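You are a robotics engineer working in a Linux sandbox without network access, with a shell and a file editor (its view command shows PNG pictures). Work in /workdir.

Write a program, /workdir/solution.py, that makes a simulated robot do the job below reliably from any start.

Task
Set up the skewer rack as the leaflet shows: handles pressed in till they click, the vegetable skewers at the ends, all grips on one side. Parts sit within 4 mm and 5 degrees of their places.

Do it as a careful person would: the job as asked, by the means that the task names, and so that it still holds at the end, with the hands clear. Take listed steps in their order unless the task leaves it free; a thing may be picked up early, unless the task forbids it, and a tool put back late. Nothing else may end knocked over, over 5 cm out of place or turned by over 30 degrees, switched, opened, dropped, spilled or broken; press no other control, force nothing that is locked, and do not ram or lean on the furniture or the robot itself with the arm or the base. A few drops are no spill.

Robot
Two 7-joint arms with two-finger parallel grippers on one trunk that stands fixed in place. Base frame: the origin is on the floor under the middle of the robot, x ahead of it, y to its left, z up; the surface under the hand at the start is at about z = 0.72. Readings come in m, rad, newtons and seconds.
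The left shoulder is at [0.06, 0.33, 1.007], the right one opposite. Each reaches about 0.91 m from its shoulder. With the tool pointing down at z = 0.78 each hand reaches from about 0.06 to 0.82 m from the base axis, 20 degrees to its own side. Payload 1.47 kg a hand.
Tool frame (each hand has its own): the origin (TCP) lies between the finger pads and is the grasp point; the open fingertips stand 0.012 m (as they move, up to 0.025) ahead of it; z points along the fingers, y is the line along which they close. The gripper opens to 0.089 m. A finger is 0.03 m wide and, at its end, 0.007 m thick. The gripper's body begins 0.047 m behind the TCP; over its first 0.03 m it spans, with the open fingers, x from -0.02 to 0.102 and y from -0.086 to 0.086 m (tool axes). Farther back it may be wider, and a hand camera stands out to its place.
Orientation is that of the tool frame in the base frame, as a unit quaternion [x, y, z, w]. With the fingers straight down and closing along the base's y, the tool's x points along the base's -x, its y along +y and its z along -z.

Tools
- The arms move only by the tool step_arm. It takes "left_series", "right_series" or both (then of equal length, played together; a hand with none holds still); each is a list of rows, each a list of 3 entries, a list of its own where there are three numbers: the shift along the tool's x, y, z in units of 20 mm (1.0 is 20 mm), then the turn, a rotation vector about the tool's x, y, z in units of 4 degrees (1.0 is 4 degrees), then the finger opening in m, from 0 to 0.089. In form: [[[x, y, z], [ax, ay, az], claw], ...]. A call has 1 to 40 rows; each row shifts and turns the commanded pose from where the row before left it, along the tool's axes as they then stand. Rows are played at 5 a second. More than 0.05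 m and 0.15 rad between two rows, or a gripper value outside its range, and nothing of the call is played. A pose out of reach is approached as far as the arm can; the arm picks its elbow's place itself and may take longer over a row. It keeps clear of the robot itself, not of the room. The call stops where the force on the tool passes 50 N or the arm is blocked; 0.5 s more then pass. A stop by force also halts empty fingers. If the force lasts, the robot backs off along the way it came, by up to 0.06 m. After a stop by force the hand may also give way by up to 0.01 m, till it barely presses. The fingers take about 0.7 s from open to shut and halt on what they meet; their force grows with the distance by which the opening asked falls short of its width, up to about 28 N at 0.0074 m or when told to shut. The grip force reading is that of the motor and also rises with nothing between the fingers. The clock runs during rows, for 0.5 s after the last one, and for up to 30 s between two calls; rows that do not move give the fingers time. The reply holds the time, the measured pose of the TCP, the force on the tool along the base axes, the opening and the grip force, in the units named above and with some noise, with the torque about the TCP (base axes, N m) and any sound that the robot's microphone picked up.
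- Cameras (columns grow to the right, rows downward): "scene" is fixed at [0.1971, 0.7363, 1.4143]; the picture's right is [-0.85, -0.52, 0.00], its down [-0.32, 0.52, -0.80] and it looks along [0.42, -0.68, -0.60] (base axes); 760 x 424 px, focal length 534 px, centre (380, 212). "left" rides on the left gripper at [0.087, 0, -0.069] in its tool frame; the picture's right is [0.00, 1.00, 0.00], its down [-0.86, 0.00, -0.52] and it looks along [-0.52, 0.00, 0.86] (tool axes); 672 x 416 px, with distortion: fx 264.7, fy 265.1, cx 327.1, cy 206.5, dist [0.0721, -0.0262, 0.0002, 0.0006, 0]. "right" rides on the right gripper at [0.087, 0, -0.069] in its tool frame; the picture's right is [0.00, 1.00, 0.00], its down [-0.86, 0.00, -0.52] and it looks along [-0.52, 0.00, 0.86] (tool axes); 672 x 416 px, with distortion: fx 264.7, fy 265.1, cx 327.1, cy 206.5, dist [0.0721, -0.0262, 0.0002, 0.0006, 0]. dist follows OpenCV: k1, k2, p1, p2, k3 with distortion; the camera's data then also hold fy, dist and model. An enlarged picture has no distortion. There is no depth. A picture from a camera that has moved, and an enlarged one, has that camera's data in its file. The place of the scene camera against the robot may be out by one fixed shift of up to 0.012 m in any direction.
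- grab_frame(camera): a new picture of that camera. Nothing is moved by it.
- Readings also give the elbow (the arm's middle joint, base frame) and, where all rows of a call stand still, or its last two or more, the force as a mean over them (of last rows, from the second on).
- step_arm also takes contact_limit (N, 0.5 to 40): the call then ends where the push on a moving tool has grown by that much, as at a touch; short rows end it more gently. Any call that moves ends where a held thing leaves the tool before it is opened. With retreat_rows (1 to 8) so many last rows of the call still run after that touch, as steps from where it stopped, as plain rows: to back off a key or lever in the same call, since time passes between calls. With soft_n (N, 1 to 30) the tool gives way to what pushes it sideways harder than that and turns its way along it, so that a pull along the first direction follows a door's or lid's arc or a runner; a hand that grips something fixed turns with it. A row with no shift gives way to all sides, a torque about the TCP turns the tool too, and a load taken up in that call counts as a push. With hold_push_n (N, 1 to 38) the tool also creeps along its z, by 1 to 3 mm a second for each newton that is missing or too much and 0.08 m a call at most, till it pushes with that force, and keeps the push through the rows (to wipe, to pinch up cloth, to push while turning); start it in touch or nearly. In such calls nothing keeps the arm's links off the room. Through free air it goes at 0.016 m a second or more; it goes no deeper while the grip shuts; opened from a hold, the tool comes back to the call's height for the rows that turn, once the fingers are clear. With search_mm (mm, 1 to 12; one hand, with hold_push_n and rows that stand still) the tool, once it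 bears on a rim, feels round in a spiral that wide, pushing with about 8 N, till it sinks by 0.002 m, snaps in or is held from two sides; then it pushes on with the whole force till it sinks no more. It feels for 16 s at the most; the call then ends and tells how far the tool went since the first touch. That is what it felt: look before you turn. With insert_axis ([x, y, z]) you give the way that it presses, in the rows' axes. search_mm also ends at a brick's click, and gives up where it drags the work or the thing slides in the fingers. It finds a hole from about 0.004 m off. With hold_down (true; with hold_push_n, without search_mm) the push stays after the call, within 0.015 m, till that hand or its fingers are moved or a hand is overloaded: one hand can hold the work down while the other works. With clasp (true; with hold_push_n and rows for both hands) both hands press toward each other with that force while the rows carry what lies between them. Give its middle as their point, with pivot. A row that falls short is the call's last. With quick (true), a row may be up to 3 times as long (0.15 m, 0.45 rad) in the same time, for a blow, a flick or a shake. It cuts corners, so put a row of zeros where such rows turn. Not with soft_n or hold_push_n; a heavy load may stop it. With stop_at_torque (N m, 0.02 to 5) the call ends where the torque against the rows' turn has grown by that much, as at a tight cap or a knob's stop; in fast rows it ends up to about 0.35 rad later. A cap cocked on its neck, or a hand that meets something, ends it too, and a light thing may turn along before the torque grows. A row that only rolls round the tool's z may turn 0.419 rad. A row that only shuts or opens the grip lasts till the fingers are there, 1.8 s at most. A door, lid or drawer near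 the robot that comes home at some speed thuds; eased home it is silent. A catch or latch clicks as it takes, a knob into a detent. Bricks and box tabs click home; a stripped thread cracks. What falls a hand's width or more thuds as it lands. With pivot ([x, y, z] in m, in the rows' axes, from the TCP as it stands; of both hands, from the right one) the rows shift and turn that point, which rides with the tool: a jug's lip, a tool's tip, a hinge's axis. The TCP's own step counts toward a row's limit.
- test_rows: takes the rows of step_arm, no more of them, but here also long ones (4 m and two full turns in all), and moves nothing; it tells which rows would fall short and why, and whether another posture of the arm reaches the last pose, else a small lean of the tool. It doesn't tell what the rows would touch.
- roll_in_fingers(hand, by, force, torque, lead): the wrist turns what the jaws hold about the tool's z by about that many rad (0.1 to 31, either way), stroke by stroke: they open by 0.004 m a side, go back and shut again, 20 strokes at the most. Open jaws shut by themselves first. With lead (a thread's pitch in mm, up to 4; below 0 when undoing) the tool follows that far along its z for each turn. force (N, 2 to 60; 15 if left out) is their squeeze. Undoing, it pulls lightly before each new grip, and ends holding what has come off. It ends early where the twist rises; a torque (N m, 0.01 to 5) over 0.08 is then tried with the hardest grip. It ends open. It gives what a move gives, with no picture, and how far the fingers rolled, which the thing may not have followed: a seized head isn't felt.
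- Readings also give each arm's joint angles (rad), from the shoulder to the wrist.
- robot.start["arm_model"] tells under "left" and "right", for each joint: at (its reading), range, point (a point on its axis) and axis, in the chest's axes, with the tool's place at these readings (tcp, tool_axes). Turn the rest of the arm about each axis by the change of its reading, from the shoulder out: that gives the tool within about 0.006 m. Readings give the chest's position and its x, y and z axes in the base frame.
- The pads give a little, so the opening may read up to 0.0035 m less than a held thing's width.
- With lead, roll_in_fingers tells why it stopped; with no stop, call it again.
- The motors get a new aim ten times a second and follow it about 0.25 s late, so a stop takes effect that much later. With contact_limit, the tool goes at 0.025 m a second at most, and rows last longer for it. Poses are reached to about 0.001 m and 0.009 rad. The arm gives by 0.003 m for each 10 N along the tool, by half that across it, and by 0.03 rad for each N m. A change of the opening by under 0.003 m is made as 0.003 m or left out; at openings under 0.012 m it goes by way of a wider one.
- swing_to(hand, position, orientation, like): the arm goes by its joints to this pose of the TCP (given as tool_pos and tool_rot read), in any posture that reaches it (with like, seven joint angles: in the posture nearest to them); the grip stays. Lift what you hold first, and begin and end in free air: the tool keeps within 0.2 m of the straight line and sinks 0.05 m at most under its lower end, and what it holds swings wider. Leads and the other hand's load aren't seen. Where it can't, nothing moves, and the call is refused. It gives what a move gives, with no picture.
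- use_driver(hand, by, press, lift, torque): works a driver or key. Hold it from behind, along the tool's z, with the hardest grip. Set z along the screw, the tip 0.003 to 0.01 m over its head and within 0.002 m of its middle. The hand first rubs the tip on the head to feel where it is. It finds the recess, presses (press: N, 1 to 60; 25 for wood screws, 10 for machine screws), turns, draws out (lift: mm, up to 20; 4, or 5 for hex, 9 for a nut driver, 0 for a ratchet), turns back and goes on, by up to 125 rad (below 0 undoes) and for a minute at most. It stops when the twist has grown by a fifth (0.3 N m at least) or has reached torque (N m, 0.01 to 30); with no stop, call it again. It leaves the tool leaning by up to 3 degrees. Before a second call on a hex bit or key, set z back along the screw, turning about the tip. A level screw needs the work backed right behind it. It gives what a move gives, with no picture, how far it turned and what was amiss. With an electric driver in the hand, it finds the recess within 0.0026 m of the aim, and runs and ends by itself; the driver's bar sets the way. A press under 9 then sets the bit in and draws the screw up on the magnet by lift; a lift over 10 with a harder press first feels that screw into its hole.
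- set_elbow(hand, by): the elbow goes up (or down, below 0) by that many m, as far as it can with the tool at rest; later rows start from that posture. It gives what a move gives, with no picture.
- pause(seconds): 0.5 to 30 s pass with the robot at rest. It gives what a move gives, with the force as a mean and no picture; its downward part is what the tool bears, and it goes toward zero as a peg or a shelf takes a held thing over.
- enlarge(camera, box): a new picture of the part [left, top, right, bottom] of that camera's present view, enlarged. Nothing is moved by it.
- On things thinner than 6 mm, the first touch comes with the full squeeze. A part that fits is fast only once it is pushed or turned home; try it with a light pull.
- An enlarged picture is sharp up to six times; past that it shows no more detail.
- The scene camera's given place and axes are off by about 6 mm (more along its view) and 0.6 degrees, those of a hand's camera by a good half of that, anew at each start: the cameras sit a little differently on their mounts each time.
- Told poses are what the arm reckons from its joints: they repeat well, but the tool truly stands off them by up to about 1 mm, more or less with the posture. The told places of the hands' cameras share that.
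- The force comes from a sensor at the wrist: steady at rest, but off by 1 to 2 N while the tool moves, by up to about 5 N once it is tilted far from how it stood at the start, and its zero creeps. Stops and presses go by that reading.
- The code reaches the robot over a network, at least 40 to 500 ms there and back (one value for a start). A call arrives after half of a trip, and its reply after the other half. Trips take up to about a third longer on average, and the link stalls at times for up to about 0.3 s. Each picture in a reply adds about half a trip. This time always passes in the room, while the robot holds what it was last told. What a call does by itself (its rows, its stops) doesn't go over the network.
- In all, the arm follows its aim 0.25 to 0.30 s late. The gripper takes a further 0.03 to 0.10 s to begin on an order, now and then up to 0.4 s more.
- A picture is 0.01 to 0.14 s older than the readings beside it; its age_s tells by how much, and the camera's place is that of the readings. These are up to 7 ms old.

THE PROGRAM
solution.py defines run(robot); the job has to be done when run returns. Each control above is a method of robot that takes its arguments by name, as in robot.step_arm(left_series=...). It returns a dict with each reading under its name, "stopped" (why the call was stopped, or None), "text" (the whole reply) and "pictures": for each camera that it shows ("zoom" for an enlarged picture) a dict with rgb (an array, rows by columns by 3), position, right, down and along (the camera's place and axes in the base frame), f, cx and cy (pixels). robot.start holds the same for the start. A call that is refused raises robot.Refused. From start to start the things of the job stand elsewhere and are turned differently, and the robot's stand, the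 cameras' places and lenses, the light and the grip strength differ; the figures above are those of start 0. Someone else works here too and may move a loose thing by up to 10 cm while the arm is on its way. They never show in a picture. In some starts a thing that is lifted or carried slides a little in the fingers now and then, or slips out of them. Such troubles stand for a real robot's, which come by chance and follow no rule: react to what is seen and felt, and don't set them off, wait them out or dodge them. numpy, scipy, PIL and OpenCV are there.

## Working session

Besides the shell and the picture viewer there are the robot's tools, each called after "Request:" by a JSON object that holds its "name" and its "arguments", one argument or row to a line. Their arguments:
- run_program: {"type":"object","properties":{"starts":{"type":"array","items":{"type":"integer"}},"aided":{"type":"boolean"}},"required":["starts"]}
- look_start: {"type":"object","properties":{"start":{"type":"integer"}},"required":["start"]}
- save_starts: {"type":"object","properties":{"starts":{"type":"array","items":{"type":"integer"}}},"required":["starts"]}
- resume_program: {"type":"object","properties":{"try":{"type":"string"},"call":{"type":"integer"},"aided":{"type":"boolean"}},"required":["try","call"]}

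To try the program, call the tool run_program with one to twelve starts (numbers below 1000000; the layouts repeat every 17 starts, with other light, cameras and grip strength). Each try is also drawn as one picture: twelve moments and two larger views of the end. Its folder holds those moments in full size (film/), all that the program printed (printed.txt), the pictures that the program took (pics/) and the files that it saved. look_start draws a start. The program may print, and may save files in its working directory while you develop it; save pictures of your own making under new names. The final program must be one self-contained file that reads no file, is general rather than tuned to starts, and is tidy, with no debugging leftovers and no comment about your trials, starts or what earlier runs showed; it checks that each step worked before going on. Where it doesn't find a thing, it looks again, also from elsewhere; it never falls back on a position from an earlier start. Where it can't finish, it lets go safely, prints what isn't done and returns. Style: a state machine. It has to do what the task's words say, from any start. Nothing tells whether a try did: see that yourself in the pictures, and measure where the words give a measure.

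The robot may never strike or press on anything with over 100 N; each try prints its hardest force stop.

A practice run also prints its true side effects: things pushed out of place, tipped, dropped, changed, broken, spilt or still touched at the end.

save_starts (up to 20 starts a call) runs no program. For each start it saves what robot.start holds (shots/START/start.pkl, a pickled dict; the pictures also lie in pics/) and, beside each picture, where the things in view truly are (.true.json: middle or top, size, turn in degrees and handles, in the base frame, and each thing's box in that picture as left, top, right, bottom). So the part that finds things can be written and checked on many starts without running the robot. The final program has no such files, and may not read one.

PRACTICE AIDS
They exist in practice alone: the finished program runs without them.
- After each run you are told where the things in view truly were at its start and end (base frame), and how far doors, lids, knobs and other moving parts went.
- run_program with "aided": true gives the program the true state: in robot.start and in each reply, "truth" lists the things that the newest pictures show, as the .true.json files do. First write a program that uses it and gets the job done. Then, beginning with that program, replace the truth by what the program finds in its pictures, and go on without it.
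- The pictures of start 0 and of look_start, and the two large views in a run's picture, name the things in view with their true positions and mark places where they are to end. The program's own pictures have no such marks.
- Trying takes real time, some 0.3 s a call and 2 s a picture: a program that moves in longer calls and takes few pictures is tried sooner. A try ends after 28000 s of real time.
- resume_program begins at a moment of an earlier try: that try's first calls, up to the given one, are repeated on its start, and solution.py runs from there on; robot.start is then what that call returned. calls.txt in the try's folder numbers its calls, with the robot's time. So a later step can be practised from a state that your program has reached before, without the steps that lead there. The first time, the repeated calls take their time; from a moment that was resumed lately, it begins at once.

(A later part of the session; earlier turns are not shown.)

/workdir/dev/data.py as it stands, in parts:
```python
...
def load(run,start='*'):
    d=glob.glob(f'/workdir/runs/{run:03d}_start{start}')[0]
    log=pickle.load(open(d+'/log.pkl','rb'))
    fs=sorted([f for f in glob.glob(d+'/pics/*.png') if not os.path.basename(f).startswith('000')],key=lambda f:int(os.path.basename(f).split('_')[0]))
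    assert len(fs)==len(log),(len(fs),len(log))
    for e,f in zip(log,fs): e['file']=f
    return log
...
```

```bash
cd /workdir; cat runs/012_start5/out.txt
```

```text
calibrate t=0 call 0 
    #0 search base [0.78, 0.78, 0.76, 0.79] ['err [  3.2  -3.  -12.4] yaw -0.3 tilt 0.3/0']
    #1 track base [0.75] err [ 1.5 -2.2 -9.4] yaw -0.2 tilt 0.5/0
    #2 track base [0.81] err [ -0.4   3.7 -10.4] yaw -0.1 tilt 0.5/0
    #3 track base [0.86] err [ -2.5   1.7 -10.3] yaw -0.3 tilt 0.6/0
    #4 track base [0.79] err [-0.7 -0.6 -9.4] yaw 0.1 tilt 0.4/0
    #5 track base [0.83] err [-1.  -0.  -8.6] yaw -0.0 tilt 0.5/0
    #6 track base [0.83] err [  4.5  -2.2 -11. ] yaw -0.1 tilt 0.3/0
    mounts [array([ -2.1,   2.9, -10. ,  -0.2,  -0.1,  -0. ]), array([-0.3,  2.3, -9.1, -0.1, -0.2, -0. ])] err [1.2 0.2 0. ] yaw -0.1 tilt 0.0/0
    #7 search holder [0.62, 0.24, 0.19, 0.26] ['err [ 0.2  0.5 -0. ] yaw -0.3 tilt 0.3/0']
make_room t=45 call 18 
    #8 search pan [0.77, 0.74, 0.67, 0.73] ['err [-0.4  0.6  1.2] yaw 0.2 tilt 0.7/0']
approach t=50 call 20 pan
    #9 track pan [0.8, 0.8, 0.79, 0.72] err [0.5 0.8 1.5] yaw -0.0 tilt 0.5/0
    #10 track pan [0.7, 0.7, 0.43, 0.63] err [ 0.8 -0.3  1.4] yaw -0.0 tilt 0.5/0
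     left hold pitch/roll [ 5. -0.] err [ 0.8 -0.1  0.3] yaw -0.1 tilt 0.0/0
  grasp t=58 call 24 
     width 0.0036
    #11 track base [0.77] err [ 0.4 -0.6  0.1] yaw -0.1 tilt 0.0/0
    #12 measure 0.75 moved [-1.  -0.1  1.   4.6 -0.   0.2] err [-0.2 -0.5  0.2] yaw 0.1 tilt 4.7/5 | base err [ 0.3  0.9 -0. ] yaw -0.2 
    #14 measure 0.73 moved [ 0.1 -0.1  0.2  0.  -0.2 -0. ] err [-0.8 -0.2 -0. ] yaw -0.2 tilt 0.0/0 | base err [0.3 1.  0. ] yaw -0.2 til
  insert t=87 call 41 
     height 5.7 push [ 0.2 -0.3  0. ] -> let_go
    #16 measure 0.85 moved [2.  1.1 1.2 0.1 0.3 0.1] err [ 0.8 -0.1  1.2] yaw -0.1 tilt 0.3/0 | base err [-0.4  0.4 -0.2] yaw -0.2 
approach t=97 call 49 rail
    #18 track holder [0.71] err [-0.9 -0.4  0.8] yaw -0.5 tilt 0.1/0
    #19 track holder [0.75] err [-1.1  0.1  0.9] yaw -0.6 tilt 0.1/0
     left hold pitch/roll [0. 0.] err [-0.7  0.6  0. ] yaw -0.7 tilt 0.4/0
  grasp t=105 call 53 
     width 0.0028
    #20 track base [0.73] err [ 1.3 -2.3  0. ] yaw -0.2 tilt 0.0/0
    #21 measure 0.60 moved [ 1.9  0.2 -0.8  0.2 -0.1  0.1] err [ 0.9 -0.2 -1.1] yaw -0.3 tilt 0.2/0 | base err [ 1.5 -0.6 -0.1] yaw -0.3 
  insert t=125 call 66 
     height 0.7 push [-0.1 -0.9 -0.3] -> let_go
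    #23 measure 0.70 moved [-0.1  0.3  0.7 -0.9  0.1  0. ] err [ 0.5 -0.6  0.6] yaw -0.3 tilt 0.9/0 | base err [1.2 0.1 0. ] yaw -0.3 til
approach t=133 call 72 rail
    #25 track holder [0.71] err [-1.  -0.3  0. ] yaw 0.4 tilt 0.2/0
    #26 track holder [0.72] err [-1.   0.3  0. ] yaw 0.4 tilt 0.2/0
     left hold pitch/roll [0. 0.] err [-0.4  0.3  0. ] yaw 0.2 tilt 0.4/0
  grasp t=141 call 76 
     width 0.0031
    #27 track base [0.84] err [ 0.7 -0.6  0. ] yaw -0.1 tilt 0.0/0
    #28 measure 0.63 moved [ 0.8  0.1 -0.7 -0.2  0.2  0. ] err [ 1.   0.3 -1. ] yaw 0.2 tilt 0.3/0 | base err [ 0.4  1.1 -0.1] yaw -0.2 
  insert t=161 call 89 
     height 1.6 push [-0.2  0.2  1.3] -> let_go
    #30 measure 0.71 moved [ 0.5 -0.6 -0.4 -0.3  0.1 -0.1] err [ 0.1  0.1 -0.5] yaw -0.3 tilt 0.3/0 | base err [ 0.2  1.  -0. ] yaw -0.3 
approach t=174 call 99 handle
    #32 track holder [0.68] err [ 0.3 -0.1  1. ] yaw 0.1 tilt 0.3/0
    #33 track holder [0.7] err [ 0.8 -1.4  0.9] yaw 0.2 tilt 0.1/0
     left hold pitch/roll [ 0. 10.] err [ 0.9 -1.6 -0.1] yaw 0.3 tilt 0.1/0
  grasp t=182 call 103 
     width 0.0151
    #34 track base [0.71] err [ 0.4 -0.8  0. ] yaw -0.1 tilt 0.0/0
    #35 measure 0.50 moved [-0.4 -0.1  0.4  0.4  0.2 -0.1] err [-0.3 -0.7 -0.2] yaw -0.3 tilt 0.4/1 | base err [ 0.2 -0.1 -0. ] yaw -0.3 
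  insert t=205 call 116 
     height 1.3 push [ 0.5 -0.4  0.2] -> press
  press t=214 call 121 
      heard snap t 221.4
     height -0.3 push [ 3.6 -1.2 -0. ] -> let_go
    #37 measure 0.58 moved [ 0.7 -0.2 -3.3  0.1 -0.7  0.1] err [-0.7 -0.6 -3.3] yaw -0.2 tilt 0.7/0 | base err [-0.1 -0.2  0. ] yaw -0.3 
approach t=226 call 131 handle
    #39 track holder [0.74] err [ 0.9 -0.5  1.4] yaw -0.1 tilt 0.1/0
    #40 track holder [0.78] err [ 0.6 -1.1  0.4] yaw 0.1 tilt 0.2/0
     left hold pitch/roll [ 0. -0.] err [ 0.6 -1.1 -0.1] yaw 0.0 tilt 0.2/0
  grasp t=233 call 135 
     width 0.0157
    #41 track base [0.77] err [ 1.2 -0.7  0.2] yaw -0.2 tilt 0.0/0
    #42 measure 0.54 moved [-0.7 -0.1  0.6 -0.8  1.3 -0.2] err [-0.4 -1.1  0.1] yaw -0.5 tilt 1.5/1 | base err [ 0.7 -0.3 -0. ] yaw -0.2 
  insert t=257 call 148 
     height 2.1 push [ 0.2 -0.1  0.1] -> press
  press t=266 call 153 
      heard snap t 273.0
     height -0.7 push [ 2.4 -1.8 -0.4] -> let_go
    #44 measure 0.75 moved [ 0.1 -0.6  0.4 -0.4  0.3  0.2] err [ 0.1 -1.   0.3] yaw 0.1 tilt 0.5/0 | base err [ 0.6 -1.  -0. ] yaw -0.1 
    #46 search lamb [0.74, 0.72, 0.67, 0.76, 0.58, 0.48, 0.48] ['err [-1.9  0.9 -0.3] yaw -1.0 tilt 0.2/0', 'err [-1.7 -0.1 -0.3] yaw -0.1 tilt 0.0/0', 'err [-1.5 -0.2 -0.1] yaw 0.5 tilt 0.0/0', 'err [-2.4  0.6  0.1] yaw 0.2 tilt 0.0/0']
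approach t=283 call 165 lamb
    #47 track lamb [0.71] err [-1.7  0.6 -0. ] yaw 0.5 tilt 0.0/0
    #48 track lamb [0.72] err [-0.4  0.1 -0.3] yaw 0.5 tilt 0.1/0
     right hold pitch/roll [ 0. -0.] err [-0.   0.3 -0. ] yaw 0.5 tilt 0.0/0
  grasp t=293 call 170 
     width 0.0112
    #49 track base [0.51, 0.22, 0.53, 0.24] err [ 0.7 -2.  -0.7] yaw 0.1 tilt 0.2/0
    #50 measure 0.51 moved [ 0.7  0.  -0.2 -0.1  0.   0.2] err [ 0.   0.6 -0.1] yaw 0.4 tilt 0.1/0 | base err [ 1.  -1.8  0.1] yaw -0.1 
  insert t=314 call 183 
     height -0.1 push [-0.1  0.3  1.2] -> let_go
    #52 measure 0.58 moved [-0.4  0.1  0.6 -2.4 -0.   0.1] err [-0.7  0.7  0.8] yaw -0.0 tilt 2.4/0 | base err [ 1.3 -0.4  0.1] yaw -0.1 
approach t=322 call 189 lamb
    #54 track lamb [0.72] err [-2.3  0.5 -0.4] yaw -0.5 tilt 0.0/0
    #55 track lamb [0.72] err [-0.9  0.2 -0.6] yaw -0.0 tilt 0.1/0
     right hold pitch/roll [ 0. -0.] err [-0.4  0.8 -0. ] yaw 0.3 tilt 0.0/0
  grasp t=329 call 193 
     width 0.0112
    #56 track base [0.77] err [ 0.8 -0.1  0.1] yaw -0.1 tilt 0.0/0
    #57 measure 0.53 moved [ 0.7  0.  -0.3  0.  -1.   0.4] err [0.6 0.5 1.7] yaw 0.1 tilt 0.9/0 | base err [ 0.9 -0.  -0.1] yaw -0.2 
  insert t=351 call 206 
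     height 2.5 push [-0.4  0.1  0.1] -> let_go
    #59 measure 0.69 moved [ 0.6 -0.2  0.3  0.3 -0.9  0. ] err [0.6 1.4 1.7] yaw 0.8 tilt 1.0/0 | base err [ 1.1 -0.7 -0. ] yaw -0.2 
approach t=361 call 214 lamb
    #61 track lamb [0.72] err [-2.  -0.  -0.1] yaw 0.1 tilt 0.0/0
    #62 track lamb [0.71] err [-0.5 -0.2 -0.5] yaw 0.4 tilt 0.0/0
     right hold pitch/roll [ 0. -0.] err [-0.1  0.2 -0. ] yaw 0.7 tilt 0.0/0
  grasp t=368 call 218 
grasp: the left arm finds no place to watch from
recover t=374 call 221 
recover: the left arm finds no place to watch from
recover t=374 call 221 
recover: the left arm finds no place to watch from
recover t=374 call 221 
recover: the left arm finds no place to watch from
recover t=374 call 221 
recover: the left arm finds no place to watch from
recover t=374 call 221 
recover: the left arm finds no place to watch from
recover t=374 call 221 
recover: the left arm finds no place to watch from
recover t=374 call 221 
recover: the left arm finds no place to watch from
recover t=374 call 221 
recover: the left arm finds no place to watch from
give_up t=374 call 221 
finish t=383 call 225 
Not in place: lamb skewer, lamb skewer, vegetable skewer, vegetable skewer
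cpu 15
```

```bash
cd /workdir; cat runs/012_start0/out.txt
```

```text
calibrate t=0 call 0 
    #0 search base [0.77, 0.77, 0.77, 0.77] ['err [-5.2  3.3  5.9] yaw 0.4 tilt 0.5/0']
    #1 track base [0.82] err [-1.7  5.5  5. ] yaw 0.3 tilt 0.4/0
    #2 track base [0.87] err [-2.4 -0.9  7.3] yaw 0.5 tilt 0.3/0
    #3 track base [0.82] err [ 4.7 -0.7  2.9] yaw 0.5 tilt 0.6/0
    #4 track base [0.84] err [3.3 3.3 0.8] yaw 0.6 tilt 1.0/0
    #5 track base [0.86] err [ 1.1 -1.9  1.4] yaw 0.5 tilt 0.1/0
    #6 track base [0.84] err [-1.7  1.9  1.5] yaw 0.5 tilt 0.2/0
    mounts [array([-1.5,  0.3,  7. , -0.3,  0.2,  0.1]), array([ 1.4,  0.9,  2.4, -0.2, -0.3, -0.1])] err [0.4 0.7 0. ] yaw 0.5 tilt 0.0/0
    #7 search holder [0.65, 0.65, 0.46, 0.53] ['err [0.5 1.1 0.9] yaw 0.4 tilt 0.2/0']
make_room t=44 call 19 
    #8 track base [0.79] err [ 0.2 -0.   0.4] yaw 0.2 tilt 0.0/0
    #9 track base [0.77] err [0.7 0.1 0.1] yaw 0.6 tilt 0.0/0
    #10 search pan [0.8, 0.73, 0.77, 0.62] ['err [-1.2 -0.6  1.8] yaw -0.3 tilt 0.5/0']
approach t=63 call 30 pan
    #11 track pan [0.77, 0.71, 0.76, 0.75] err [-2.3 -0.2  2. ] yaw 0.1 tilt 0.4/0
    #12 track pan [0.74, 0.73, 0.54, 0.65] err [-2.6 -0.4  1.5] yaw -0.2 tilt 0.4/0
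     left hold pitch/roll [0. 0.] err [-0.2 -0.6  0.5] yaw -0.0 tilt 0.1/0
  grasp t=68 call 34 
     width 0.0036
    #13 track base [0.66] err [-0.1 -2.4  0.1] yaw 0.3 tilt 0.0/0
    #14 measure 0.72 moved [ 0.8  0.1  0.9  4.7 -0.1 -0.2] err [ 1.  -0.4  0.3] yaw 0.1 tilt 4.9/5 | base err [-0.  -2.5 -0.1] yaw 0.2 t
    #16 measure 0.69 moved [ 0.1  0.3 -0.3 -0.1  0.2  0.1] err [0.6 0.  0.1] yaw 0.3 tilt 0.3/0 | base err [-0.  -2.4 -0.1] yaw 0.1 t
  insert t=88 call 51 
     height 3.7 push [0.  0.2 0.3] -> let_go
    #18 measure 0.80 moved [ 0.2 -1.9 -1.  -1.  -1.2  1.5] err [ 1.5 -1.4 -1.1] yaw 1.6 tilt 1.6/0 | base err [-0.  -0.4  0.2] yaw 0.2 t
    #20 measure 0.82 moved [-0.9 -2.3  0.4 -1.1 -0.6  0.5] err [0.6 0.2 0.6] yaw 0.7 tilt 1.2/0 | base err [-0.1  0.   0.3] yaw 0.3 t
approach t=95 call 60 rail
    #22 track holder [0.73] err [0.2 1.  0.8] yaw 0.3 tilt 0.3/0
    #23 track holder [0.76] err [0.4 0.9 0.8] yaw 0.3 tilt 0.2/0
     left hold pitch/roll [15. -0.] err [0.1 0.4 0.1] yaw 0.3 tilt 0.1/0
  grasp t=100 call 64 
     width 0.0029
    #24 track base [0.68] err [ 0.1 -0.2  0.1] yaw 0.4 tilt 0.1/0
    #25 measure 0.71 moved [-1.1  0.1  0.3 -0.2 -0.   0. ] err [-0.5 -0.4  0. ] yaw 0.0 tilt 0.2/0 | base err [0.2 0.1 0.1] yaw 0.6 tilt
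  insert t=119 call 77 
     height 0.4 push [-0.5  0.3  0.6] -> let_go
    #27 measure 0.73 moved [-0.1  0.8  0.1  0.5 -0.1 -0.1] err [-0.1  0.4  0.2] yaw 0.4 tilt 0.5/0 | base err [ 0.1  0.  -0.1] yaw 0.6 t
approach t=124 call 83 rail
    #29 track holder [0.71] err [0.6 0.6 0.6] yaw 0.1 tilt 0.1/0
    #30 track holder [0.77] err [0.6 0.7 0.5] yaw 0.2 tilt 0.1/0
     left hold pitch/roll [ 0. -0.] err [0.5 0.8 0.1] yaw 0.2 tilt 0.2/0
  grasp t=129 call 87 
     width 0.0029
    #31 track base [0.72] err [-0.2 -2.4 -0.1] yaw 0.3 tilt 0.0/0
    #32 measure 0.63 moved [-2.   0.1 -1.5  0.2 -0.3  0.1] err [-1.4  0.2 -0.9] yaw 0.5 tilt 0.5/0 | base err [ 0.3 -0.2  0.1] yaw 0.2 t
  insert t=148 call 100 
     height 1.6 push [0.8 0.6 1.8] -> let_go
    #34 measure 0.61 moved [-0.9 -0.2 -1.9 -3.7 -0.2  0.2] err [-1.6 -0.  -1.8] yaw 0.4 tilt 3.7/4 | base err [-0.  0.  0.] yaw 0.2 tilt
approach t=157 call 109 handle
    #36 track holder [0.7] err [ 0.8 -0.2  1.2] yaw 0.2 tilt 0.2/0
    #37 track holder [0.71] err [1.  0.1 0.6] yaw 0.2 tilt 0.1/0
     left hold pitch/roll [-10.    9.8] err [1.2 0.3 0.1] yaw 0.3 tilt 0.3/0
  grasp t=164 call 113 
     width 0.0151
    #38 track base [0.68] err [ 0.7 -0.4 -0. ] yaw 0.2 tilt 0.0/0
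    #39 measure 0.56 moved [-0.3 -0.1  0.7 -1.1  0.1  0.1] err [ 1.2  0.3 -0.1] yaw -0.4 tilt 1.1/1 | base err [0.1 0.4 0. ] yaw 0.1 tilt
  insert t=182 call 126 
     height 1.8 push [0.4 0.3 0.8] -> press
  press t=186 call 129 
      heard snap t 191.7
     height -0.0 push [ 0.2 -0.2  1.9] -> let_go
    #41 measure 0.72 moved [-0.2  0.4 -0.9 -0.1  0.1 -0.2] err [ 1.5  0.8 -0.9] yaw -0.2 tilt 0.2/0 | base err [0.2 0.6 0.2] yaw 0.2 tilt
approach t=196 call 139 handle
    #43 track holder [0.71] err [ 0.1 -0.3  1. ] yaw 0.1 tilt 0.3/0
    #44 track holder [0.75] err [1.  0.2 0.4] yaw 0.1 tilt 0.2/0
     left hold pitch/roll [0. 0.] err [ 0.3  0.3 -0. ] yaw 0.3 tilt 0.0/0
  grasp t=201 call 143 
     width 0.0157
    #45 track base [0.81] err [0.9 0.6 0.2] yaw 0.2 tilt 0.0/0
    #46 measure 0.58 moved [ 0.1 -0.   1.1 -0.7  0.4 -0. ] err [ 0.4 -0.3  1. ] yaw 0.1 tilt 1.1/1 | base err [ 0.1  0.8 -0. ] yaw 0.3 t
  insert t=218 call 156 
     height 2.2 push [-0.2  0.1  1. ] -> press
  press t=221 call 158 
      heard snap t 228.4
     height 0.1 push [-0.6 -0.8  2.3] -> let_go
    #48 measure 0.78 moved [-0.2  0.2  1.1 -0.1  0.   0.1] err [0.1 0.7 1. ] yaw 0.3 tilt 0.1/0 | base err [-0.1  0.6 -0. ] yaw 0.4 t
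    #50 search lamb [0.71, 0.7, 0.68, 0.43, 0.49, 0.41, 0.67] ['err [-1.3 -0.  -0. ] yaw -0.6 tilt 0.0/0', 'err [-1.9 -0.1 -0.3] yaw -0.5 tilt 0.1/0', 'err [-2.3 -0.4 -0.2] yaw -1.3 tilt 0.2/0', 'err [-1.3  0.4 -0.3] yaw -0.9 tilt 0.1/0']
approach t=236 call 171 lamb
    #51 track lamb [0.71] err [-1.6  0.4  0.1] yaw -0.5 tilt 0.0/0
    #52 track lamb [0.73] err [ 0.6  0.8 -0.3] yaw -0.0 tilt 0.0/0
     right hold pitch/roll [ 0. -0.] err [ 0.6  0.8 -0. ] yaw 0.1 tilt 0.0/0
  grasp t=242 call 175 
     width 0.0112
    #53 track base [0.7] err [-0.3  1.1  0. ] yaw 0.2 tilt 0.0/0
    #54 measure 0.70 moved [-1.   0.1 -1.2 -0.   0.1 -0. ] err [ 0.2 -0.  -0.5] yaw 0.1 tilt 0.4/0 | base err [-0.   0.2  0. ] yaw 0.1 t
  insert t=261 call 188 
     height -0.6 push [-0.3 -0.1  1.4] -> let_go
    #56 measure 0.70 moved [-0.3  0.5  1.4 -1.5  0.3 -0.2] err [-0.8  0.1  1. ] yaw -0.1 tilt 1.5/0 | base err [ 0.3  1.1 -0.1] yaw 0.3 t
approach t=267 call 194 lamb
    #58 track lamb [0.7] err [-1.7  0.5 -0.3] yaw 0.4 tilt 0.1/0
    #59 track lamb [0.71] err [ 0.5  0.5 -0.7] yaw 0.5 tilt 0.1/0
     right hold pitch/roll [ 0. -0.] err [ 0.8  0.7 -0. ] yaw 0.7 tilt 0.0/0
  grasp t=272 call 198 
     width 0.0112
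    #60 track base [0.68] err [-0.5  1.  -0. ] yaw 0.2 tilt 0.0/0
    #61 measure 0.68 moved [-1.3  0.  -0.9 -0.  -0.6 -0.1] err [0.1 0.7 0.4] yaw 0.0 tilt 0.6/0 | base err [-0.2  0.1 -0.2] yaw 0.2 t
  insert t=286 call 211 
     height -0.7 push [-0.2  0.2  1.1] -> let_go
    #63 measure 0.64 moved [-0.3  1.1  1.7 -0.4  0.2 -0.4] err [-0.9  0.3  1.2] yaw -0.2 tilt 0.4/0 | base err [ 0.4  0.7 -0.1] yaw 0.3 t
approach t=295 call 220 lamb
    #65 track lamb [0.69] err [-1.7 -0.4 -0.1] yaw -0.8 tilt 0.2/0
    #66 track lamb [0.02, 0.7, 0.57, 0.48] err [ 1.5  3.4 -0.2] yaw 1.8 tilt 0.0/0
approach t=300 call 224 lamb
    #67 track lamb [0.72] err [ 0.8  1.7 -0.5] yaw 0.9 tilt 0.0/0
    #68 track lamb [0.72] err [ 1.2  1.2 -0.6] yaw 0.6 tilt 0.1/0
     right hold pitch/roll [ 0. -0.] err [ 1.2  1.3 -0. ] yaw 0.7 tilt 0.0/0
  grasp t=304 call 228 
     width 0.0112
    #69 track base [0.67] err [ 0.3  0.2 -0.2] yaw 0.6 tilt 0.0/0
    #70 measure 0.69 moved [ 0.1  0.1 -0.5 -0.1 -0.6 -0. ] err [0.6 0.5 0.1] yaw -0.4 tilt 0.6/0 | base err [ 2.  -0.6 -0.2] yaw 0.6 t
  insert t=320 call 241 
     height 0.2 push [ 0.2 -0.5  1.6] -> let_go
    #72 measure 0.66 moved [-0.7  0.7  0.9 -1.7  0.3 -0.5] err [-1.   0.7  0.2] yaw 0.1 tilt 1.7/0 | base err [ 2.4  0.6 -0. ] yaw 0.5 t
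    #74 search lamb [0.69, 0.5, 0.43, 0.53] ['err [-1.1 -0.3 -0.3] yaw -1.1 tilt 0.1/0']
approach t=331 call 249 lamb
    #75 track lamb [0.69] err [-1.4  0.6 -0.4] yaw -0.6 tilt 0.1/0
    #76 track lamb [0.69] err [ 1.1  0.7 -0.8] yaw -0.2 tilt 0.1/0
     right hold pitch/roll [ 0. -0.] err [ 1.4  1.  -0. ] yaw 0.2 tilt 0.0/0
  grasp t=338 call 253 
     width 0.0112
    #77 track base [0.7] err [0.3 0.3 0. ] yaw 0.6 tilt 0.0/0
    #78 measure 0.69 moved [-1.   0.  -1.4 -0.  -0.5  0. ] err [ 0.1  0.8 -0. ] yaw -0.6 tilt 0.6/0 | base err [ 1.4 -0.2 -0.1] yaw 0.5 t
  insert t=352 call 266 
     height -0.8 push [-0.1  0.1  0.6] -> let_go
    #80 measure 0.63 moved [-0.2  0.4  0.8 -2.7  0.1 -0.1] err [-1.1  0.4  0.5] yaw -0.7 tilt 2.7/0 | base err [ 1.9  0.8 -0. ] yaw 0.5 t
    #82 search vegetable [0.72, 0.71, 0.46, 0.43, 0.39] ['err [-1.6 -0.1 -0.1] yaw 0.1 tilt 0.0/0', 'err [-1.   0.5 -0. ] yaw -1.5 tilt 0.1/0']
approach t=363 call 275 vegetable
    #83 track vegetable [0.75] err [-1.7  1.5 -0. ] yaw 0.1 tilt 0.0/0
    #84 track vegetable [0.77] err [-0.1  1.2 -0.6] yaw -0.1 tilt 0.1/0
     right hold pitch/roll [ 0. -0.] err [-0.3  1.4 -0. ] yaw 0.1 tilt 0.0/0
  grasp t=369 call 279 
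     width 0.0112
    #85 track base [0.78] err [-0.5  0.6  0.1] yaw 0.4 tilt 0.0/0
    #86 measure 0.63 moved [-0.   0.1 -1.3 -0.   0.6 -0.1] err [ 0.1  0.6 -1.3] yaw 0.3 tilt 0.5/0 | base err [0.2 0.1 0. ] yaw 0.3 tilt
  insert t=385 call 292 
     height -0.8 push [0.4 0.5 1.2] -> let_go
let_go: the right arm fell short of [0.5 0.1 0.9]
recover t=394 call 299 
recover: the right arm fell short of [0.5 0.1 1. ]
recover t=396 call 302 
    #88 measure 0.70 moved [-1.   1.3 -1.5  0.1  0.4 -0.2] err [-1.5  0.2 -2.1] yaw 0.1 tilt 0.4/0 | base err [0.6 1.1 0.1] yaw 0.3 tilt
approach t=396 call 304 vegetable
    #90 track vegetable [0.71] err [-0.7 -0.3  0.1] yaw -1.3 tilt 0.2/0
    #91 track vegetable [0.71] err [ 0.8 -0.3 -0.2] yaw -0.8 tilt 0.1/0
     right hold pitch/roll [ 0. -0.] err [ 0.9  0.2 -0. ] yaw -0.3 tilt 0.0/0
  grasp t=401 call 308 
     width 0.0112
    #92 track base [0.65] err [0.9 0.5 0. ] yaw 0.6 tilt 0.0/0
    #93 measure 0.62 moved [-1.4  0.1 -1.3 -0.1 -0.7  0.1] err [-0.8  0.7 -0.7] yaw 0.0 tilt 0.7/1 | base err [ 1.7  0.2 -0.1] yaw 0.5 t
  insert t=417 call 321 
     height 0.5 push [ 0.  -0.4  0.3] -> let_go
    #95 measure 0.72 moved [ 0.1  0.7 -1.3 -2.   0.1 -0.4] err [-1.3  0.6 -1.6] yaw 0.1 tilt 2.0/0 | base err [1.4 0.5 0. ] yaw 0.5 tilt
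inspect t=423 call 327 
finish t=423 call 327 
The skewer rack is set up.
cpu 23
```

View /workdir/runs/012_start0/film.png

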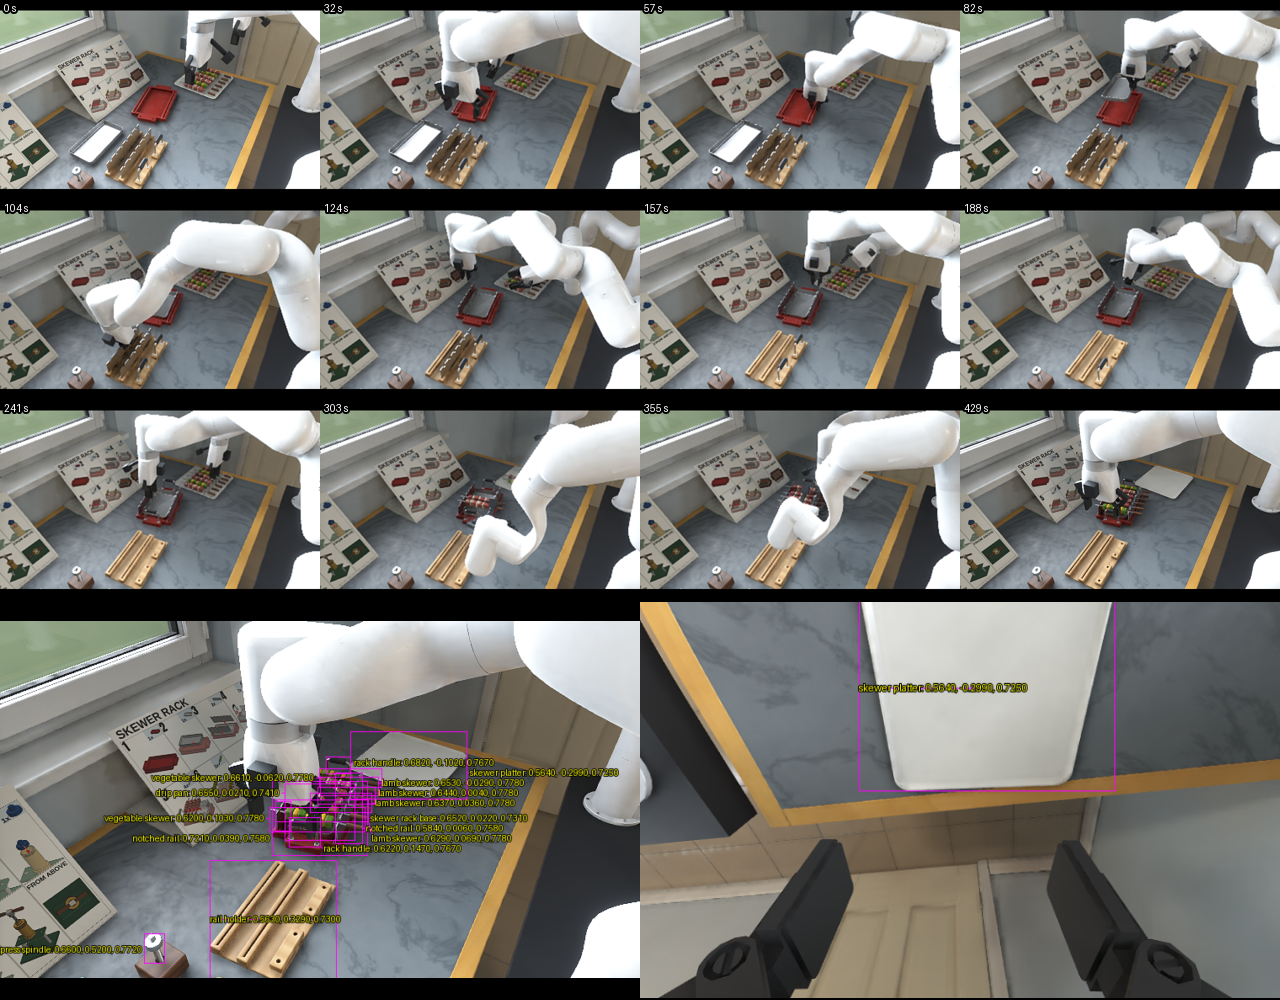

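```bash
cd /workdir; python -c "
import pickle,numpy as np
c=pickle.load(open('runs/012_start5/calls.pkl','rb'))
for i,(n,k,r) in enumerate(c):
    if n=='test_rows': print(i,list(k),len(list(k.values())[0]),r['text'][:300].replace('\n',' | '))
for i in (168,171,176,177,178,198,199,200,218,219,220):
    n,k,r=c[i]; print(i,n,list(k),r.get('left_tool_pos'),r.get('left_tool_rot'),r.get('left_joint angles'),r.get('left_elbow'))
"
```

```text
27 ['right_series'] 8 every row is in reach
56 ['right_series'] 1 every row is in reach
79 ['right_series'] 2 every row is in reach
106 ['right_series'] 5 every row is in reach
138 ['right_series'] 7 every row is in reach
173 ['left_series'] 4 every row is in reach
196 ['left_series'] 5 every row is in reach
168 step_arm ['right_series'] [0.5244, 0.3321, 0.9857] [0.746, -0.666, 0.0, -0.001] [0.965, -0.052, -0.953, 2.021, -0.049, 1.15, -1.426] [0.104, 0.3421, 1.301]
171 step_arm ['right_series', 'contact_limit'] [0.5244, 0.3321, 0.9857] [0.745, -0.667, 0.0, -0.001] [0.965, -0.051, -0.953, 2.019, -0.049, 1.15, -1.426] [0.104, 0.3421, 1.301]
176 step_arm ['right_series'] [0.5031, 0.0392, 0.9246] [-0.464, 0.78, -0.421, 0.004] [2.145, -0.555, -1.522, 2.513, 0.63, -0.159, -2.328] [0.1869, 0.429, 1.2571]
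177 enlarge ['camera', 'box'] None None None None
178 step_arm ['right_series'] [0.503, 0.0391, 0.9246] [-0.464, 0.78, -0.421, 0.004] [2.147, -0.555, -1.522, 2.513, 0.628, -0.159, -2.328] [0.1869, 0.429, 1.2571]
198 step_arm ['right_series'] [0.5077, 0.106, 0.8767] [0.797, -0.233, 0.371, 0.416] [1.929, -1.314, -1.578, 2.541, 0.951, -0.244, -1.766] [0.208, 0.5769, 1.081]
199 step_arm ['right_series'] [0.5076, 0.1061, 0.8767] [0.797, -0.234, 0.37, 0.417] [1.929, -1.314, -1.578, 2.541, 0.951, -0.244, -1.766] [0.208, 0.5769, 1.081]
200 enlarge ['camera', 'box'] None None None None
218 step_arm ['right_series'] [0.5076, 0.106, 0.8767] [0.797, -0.233, 0.369, 0.417] [1.929, -1.314, -1.578, 2.541, 0.951, -0.244, -1.766] [0.208, 0.5769, 1.081]
219 step_arm ['right_series', 'contact_limit'] [0.5077, 0.106, 0.8767] [0.797, -0.233, 0.369, 0.417] [1.929, -1.314, -1.578, 2.541, 0.951, -0.244, -1.766] [0.208, 0.5769, 1.081]
220 step_arm ['right_series'] [0.5077, 0.106, 0.8767] [0.797, -0.233, 0.37, 0.416] [1.929, -1.314, -1.578, 2.541, 0.951, -0.244, -1.766] [0.208, 0.5769, 1.081]
```

View /workdir/runs/012_start5/film.png

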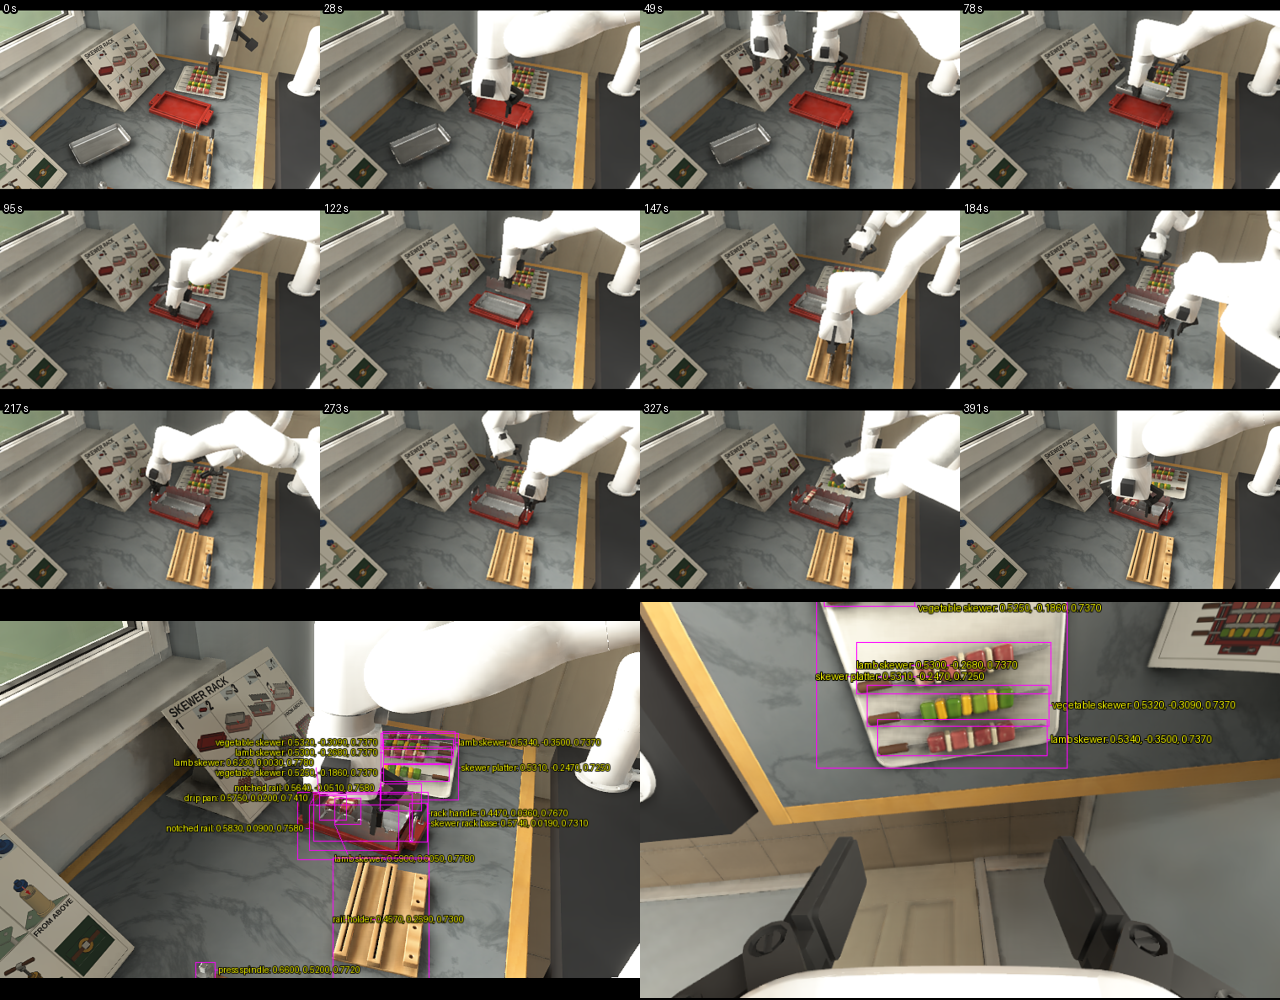

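```bash
cd /workdir; ls shots | tr '\n' ' '; ls shots/0 shots/0/pics; python - <<'P'
import json,glob
f=sorted(glob.glob('/workdir/shots/0/**/*.true.json',recursive=True)); print(f)
print(json.dumps(json.load(open(f[0])))[:700])
P
cat dev/vis.py | head -40; cat dev/data.py; ls dev
```

```text
0 1 10 11 12 13 14 15 16 2 3 4 5 6 7 8 9 shots/0:
pics
start.pkl

shots/0/pics:
000_left.json
000_left.png
000_left.true.json
000_right.json
000_right.png
000_right.true.json
000_scene.json
000_scene.png
000_scene.true.json
['/workdir/shots/0/pics/000_left.true.json', '/workdir/shots/0/pics/000_right.true.json', '/workdir/shots/0/pics/000_scene.true.json']
{"time_s": 0.0, "things": [{"name": "skewer rack base", "centre": [0.687, 0.015, 0.731], "size": [0.28, 0.164, 0.022], "yaw": -76.0, "tilt": 0, "foot_top_z": [0.72, 0.742], "box": [171, 203, 338, 302]}, {"name": "drip pan", "centre": [0.749, 0.352, 0.733], "size": [0.204, 0.116, 0.026], "yaw": -87.0, "tilt": 0, "foot_top_z": [0.72, 0.746], "box": [382, 254, 504, 311]}, {"name": "notched rail", "centre": [0.565, 0.329, 0.756], "size": [0.216, 0.003, 0.06], "yaw": -84.0, "tilt": 0, "foot_top_z": [0.726, 0.786], "box": [378, 192, 547, 225]}, {"name": "notched rail", "centre": [0.62, 0.335, 0.756], "size": [0.216, 0.003, 0.06], "yaw": -84.0, "tilt": 0, "foot_top_z": [0.726, 0.786], "box": [378, 
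import sys,glob; sys.path.insert(0,'/workdir/dev'); sys.path.insert(0,'/workdir')
from data import *; from mont import mont
import time,json
for f in ['a_geom','b_arm','c_dims']+sorted(os.path.basename(x)[:-3] for x in glob.glob('/workdir/src/d?_*.py')): exec(compile(open(f'/workdir/src/{f}.py').read(),f,'exec'))
np.set_printoptions(precision=2,suppress=True,linewidth=200)
NAMES={'base':'rack base','pan':'drip pan','rail':'notched rail','handle':'rack handle','lamb':'lamb skewer','vegetable':'vegetable skewer','holder':'rail holder'}
RUNS=[(7,11)]+[(9,s) for s in (9,14,18,21)]+[(10,s) for s in (17,19,20,22,23,24,25,27,29,30,32,33)]
def K(k): return 'vegetable' if k=='veg' else k
def tpose(kind,t,like=None):
    c=t['centre']; y=t['yaw']*DEG
    if kind in('handle','lamb','vegetable'): y+=np.pi/2
    if kind!='holder':
        ref=0 if like is None else heading(like)
        y=ref+near_angle(2*(y-ref))/2
    if kind in('lamb','vegetable'): return pose(c[0],c[1],c[2],y)@pose(-0.091)
    return pose(c[0],c[1],c[2]-{'base':.011,'pan':.013,'rail':.030,'handle':.038,'holder':.01}[kind],y)
def truths(e,kind,like=None): return [tpose(kind,t,like) for t in e['truth'] if NAMES[kind] in t['name']]
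def tnear(e,kind,P):
    c=[(length(tpose(kind,t,P)[:3,3]-P[:3,3]),i,t) for i,t in enumerate(e['truth']) if NAMES[kind] in t['name']]
    return (tpose(kind,min(c)[2],P),min(c)[2]) if c else (None,None)
def mkview(e,mounts):
    pic=dict(e['cam']); im=rgb(e)
    if 'dist' in pic:
        Kk=np.array([[pic['f'],0,pic['cx']],[0,pic['fy'],pic['cy']],[0,0,1]]); Kn=Kk.copy(); Kn[1,1]=pic['f']
        m=cv2.initUndistortRectifyMap(Kk,np.array(pic['dist']),None,Kn,im.shape[1::-1],cv2.CV_32FC1); im=cv2.remap(im,*m,cv2.INTER_CUBIC,borderMode=cv2.BORDER_REPLICATE)
    pic['rgb']=im
    v=View(pic,mounts[e['side']],[Body(hand_model(w,s!=e['side']),P) for s,(P,w) in e['tools'].items()]); v.raw=im; v.e=e; return v
def newmounts(): return {s:Body(None,np.eye(4)) for s in('left','right')}
def draw(v,bodies,others=(),S=2,crop=None):
    im=cv2.resize(v.raw,None,fx=S,fy=S,interpolation=cv2.INTER_CUBIC).copy()
    for b in bodies:
        P,N,C,_=v.outline(b); ok=v.shows(P,list(bodies)+list(others))
        uv=(v.project(P)[0]+0.5)*S-0.5
        for p,c in zip(uv[ok],C[ok]): cv2.circle(im,tuple(np.round(p*8).astype(int)),9,[(255,255,0),(0,255,255),(0,255,0)][c],-1,cv2.LINE_AA,3)
    if crop is not None:
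        uv=v.project(crop)[0]*S; lo=np.clip(uv.min(0)-25,0,None).astype(int); hi=(uv.max(0)+25).astype(int); im=im[lo[1]:hi[1],lo[0]:hi[0]]
    return im
def sheet(ims,out='/workdir/v/a.png',cols=2):
    w=max(i.shape[1] for i in ims); h=max(i.shape[0] for i in ims); M=np.zeros((h*((len(ims)+cols-1)//cols),w*cols,3),np.uint8)
    for k,i in enumerate(ims): M[k//cols*h:k//cols*h+i.shape[0],k%cols*w:k%cols*w+i.shape[1]]=i
import pickle,glob,re,os,numpy as np
from PIL import Image
def load(run,start='*'):
    d=glob.glob(f'/workdir/runs/{run:03d}_start{start}')[0]
    log=pickle.load(open(d+'/log.pkl','rb'))
    fs=sorted([f for f in glob.glob(d+'/pics/*.png') if not os.path.basename(f).startswith('000')],key=lambda f:int(os.path.basename(f).split('_')[0]))
    assert len(fs)==len(log),(len(fs),len(log))
    for e,f in zip(log,fs): e['file']=f
    return log
def rgb(e): return np.array(Image.open(e['file']).convert('RGB'))
c1.py
col.py
data.py
h1.py
h2.py
h3.py
he10.npy
k1.py
k2.py
lay.py
lib0.py
m1.py
m2.py
m3.py
m4.py
meas.py
mounts.pkl
p1.py
p2.py
proto.py
r1.py
s1.py
s2.py
sub.py
t.py
v1.py
v2.py
v3.py
v4.py
vis.py
wrap.py
```

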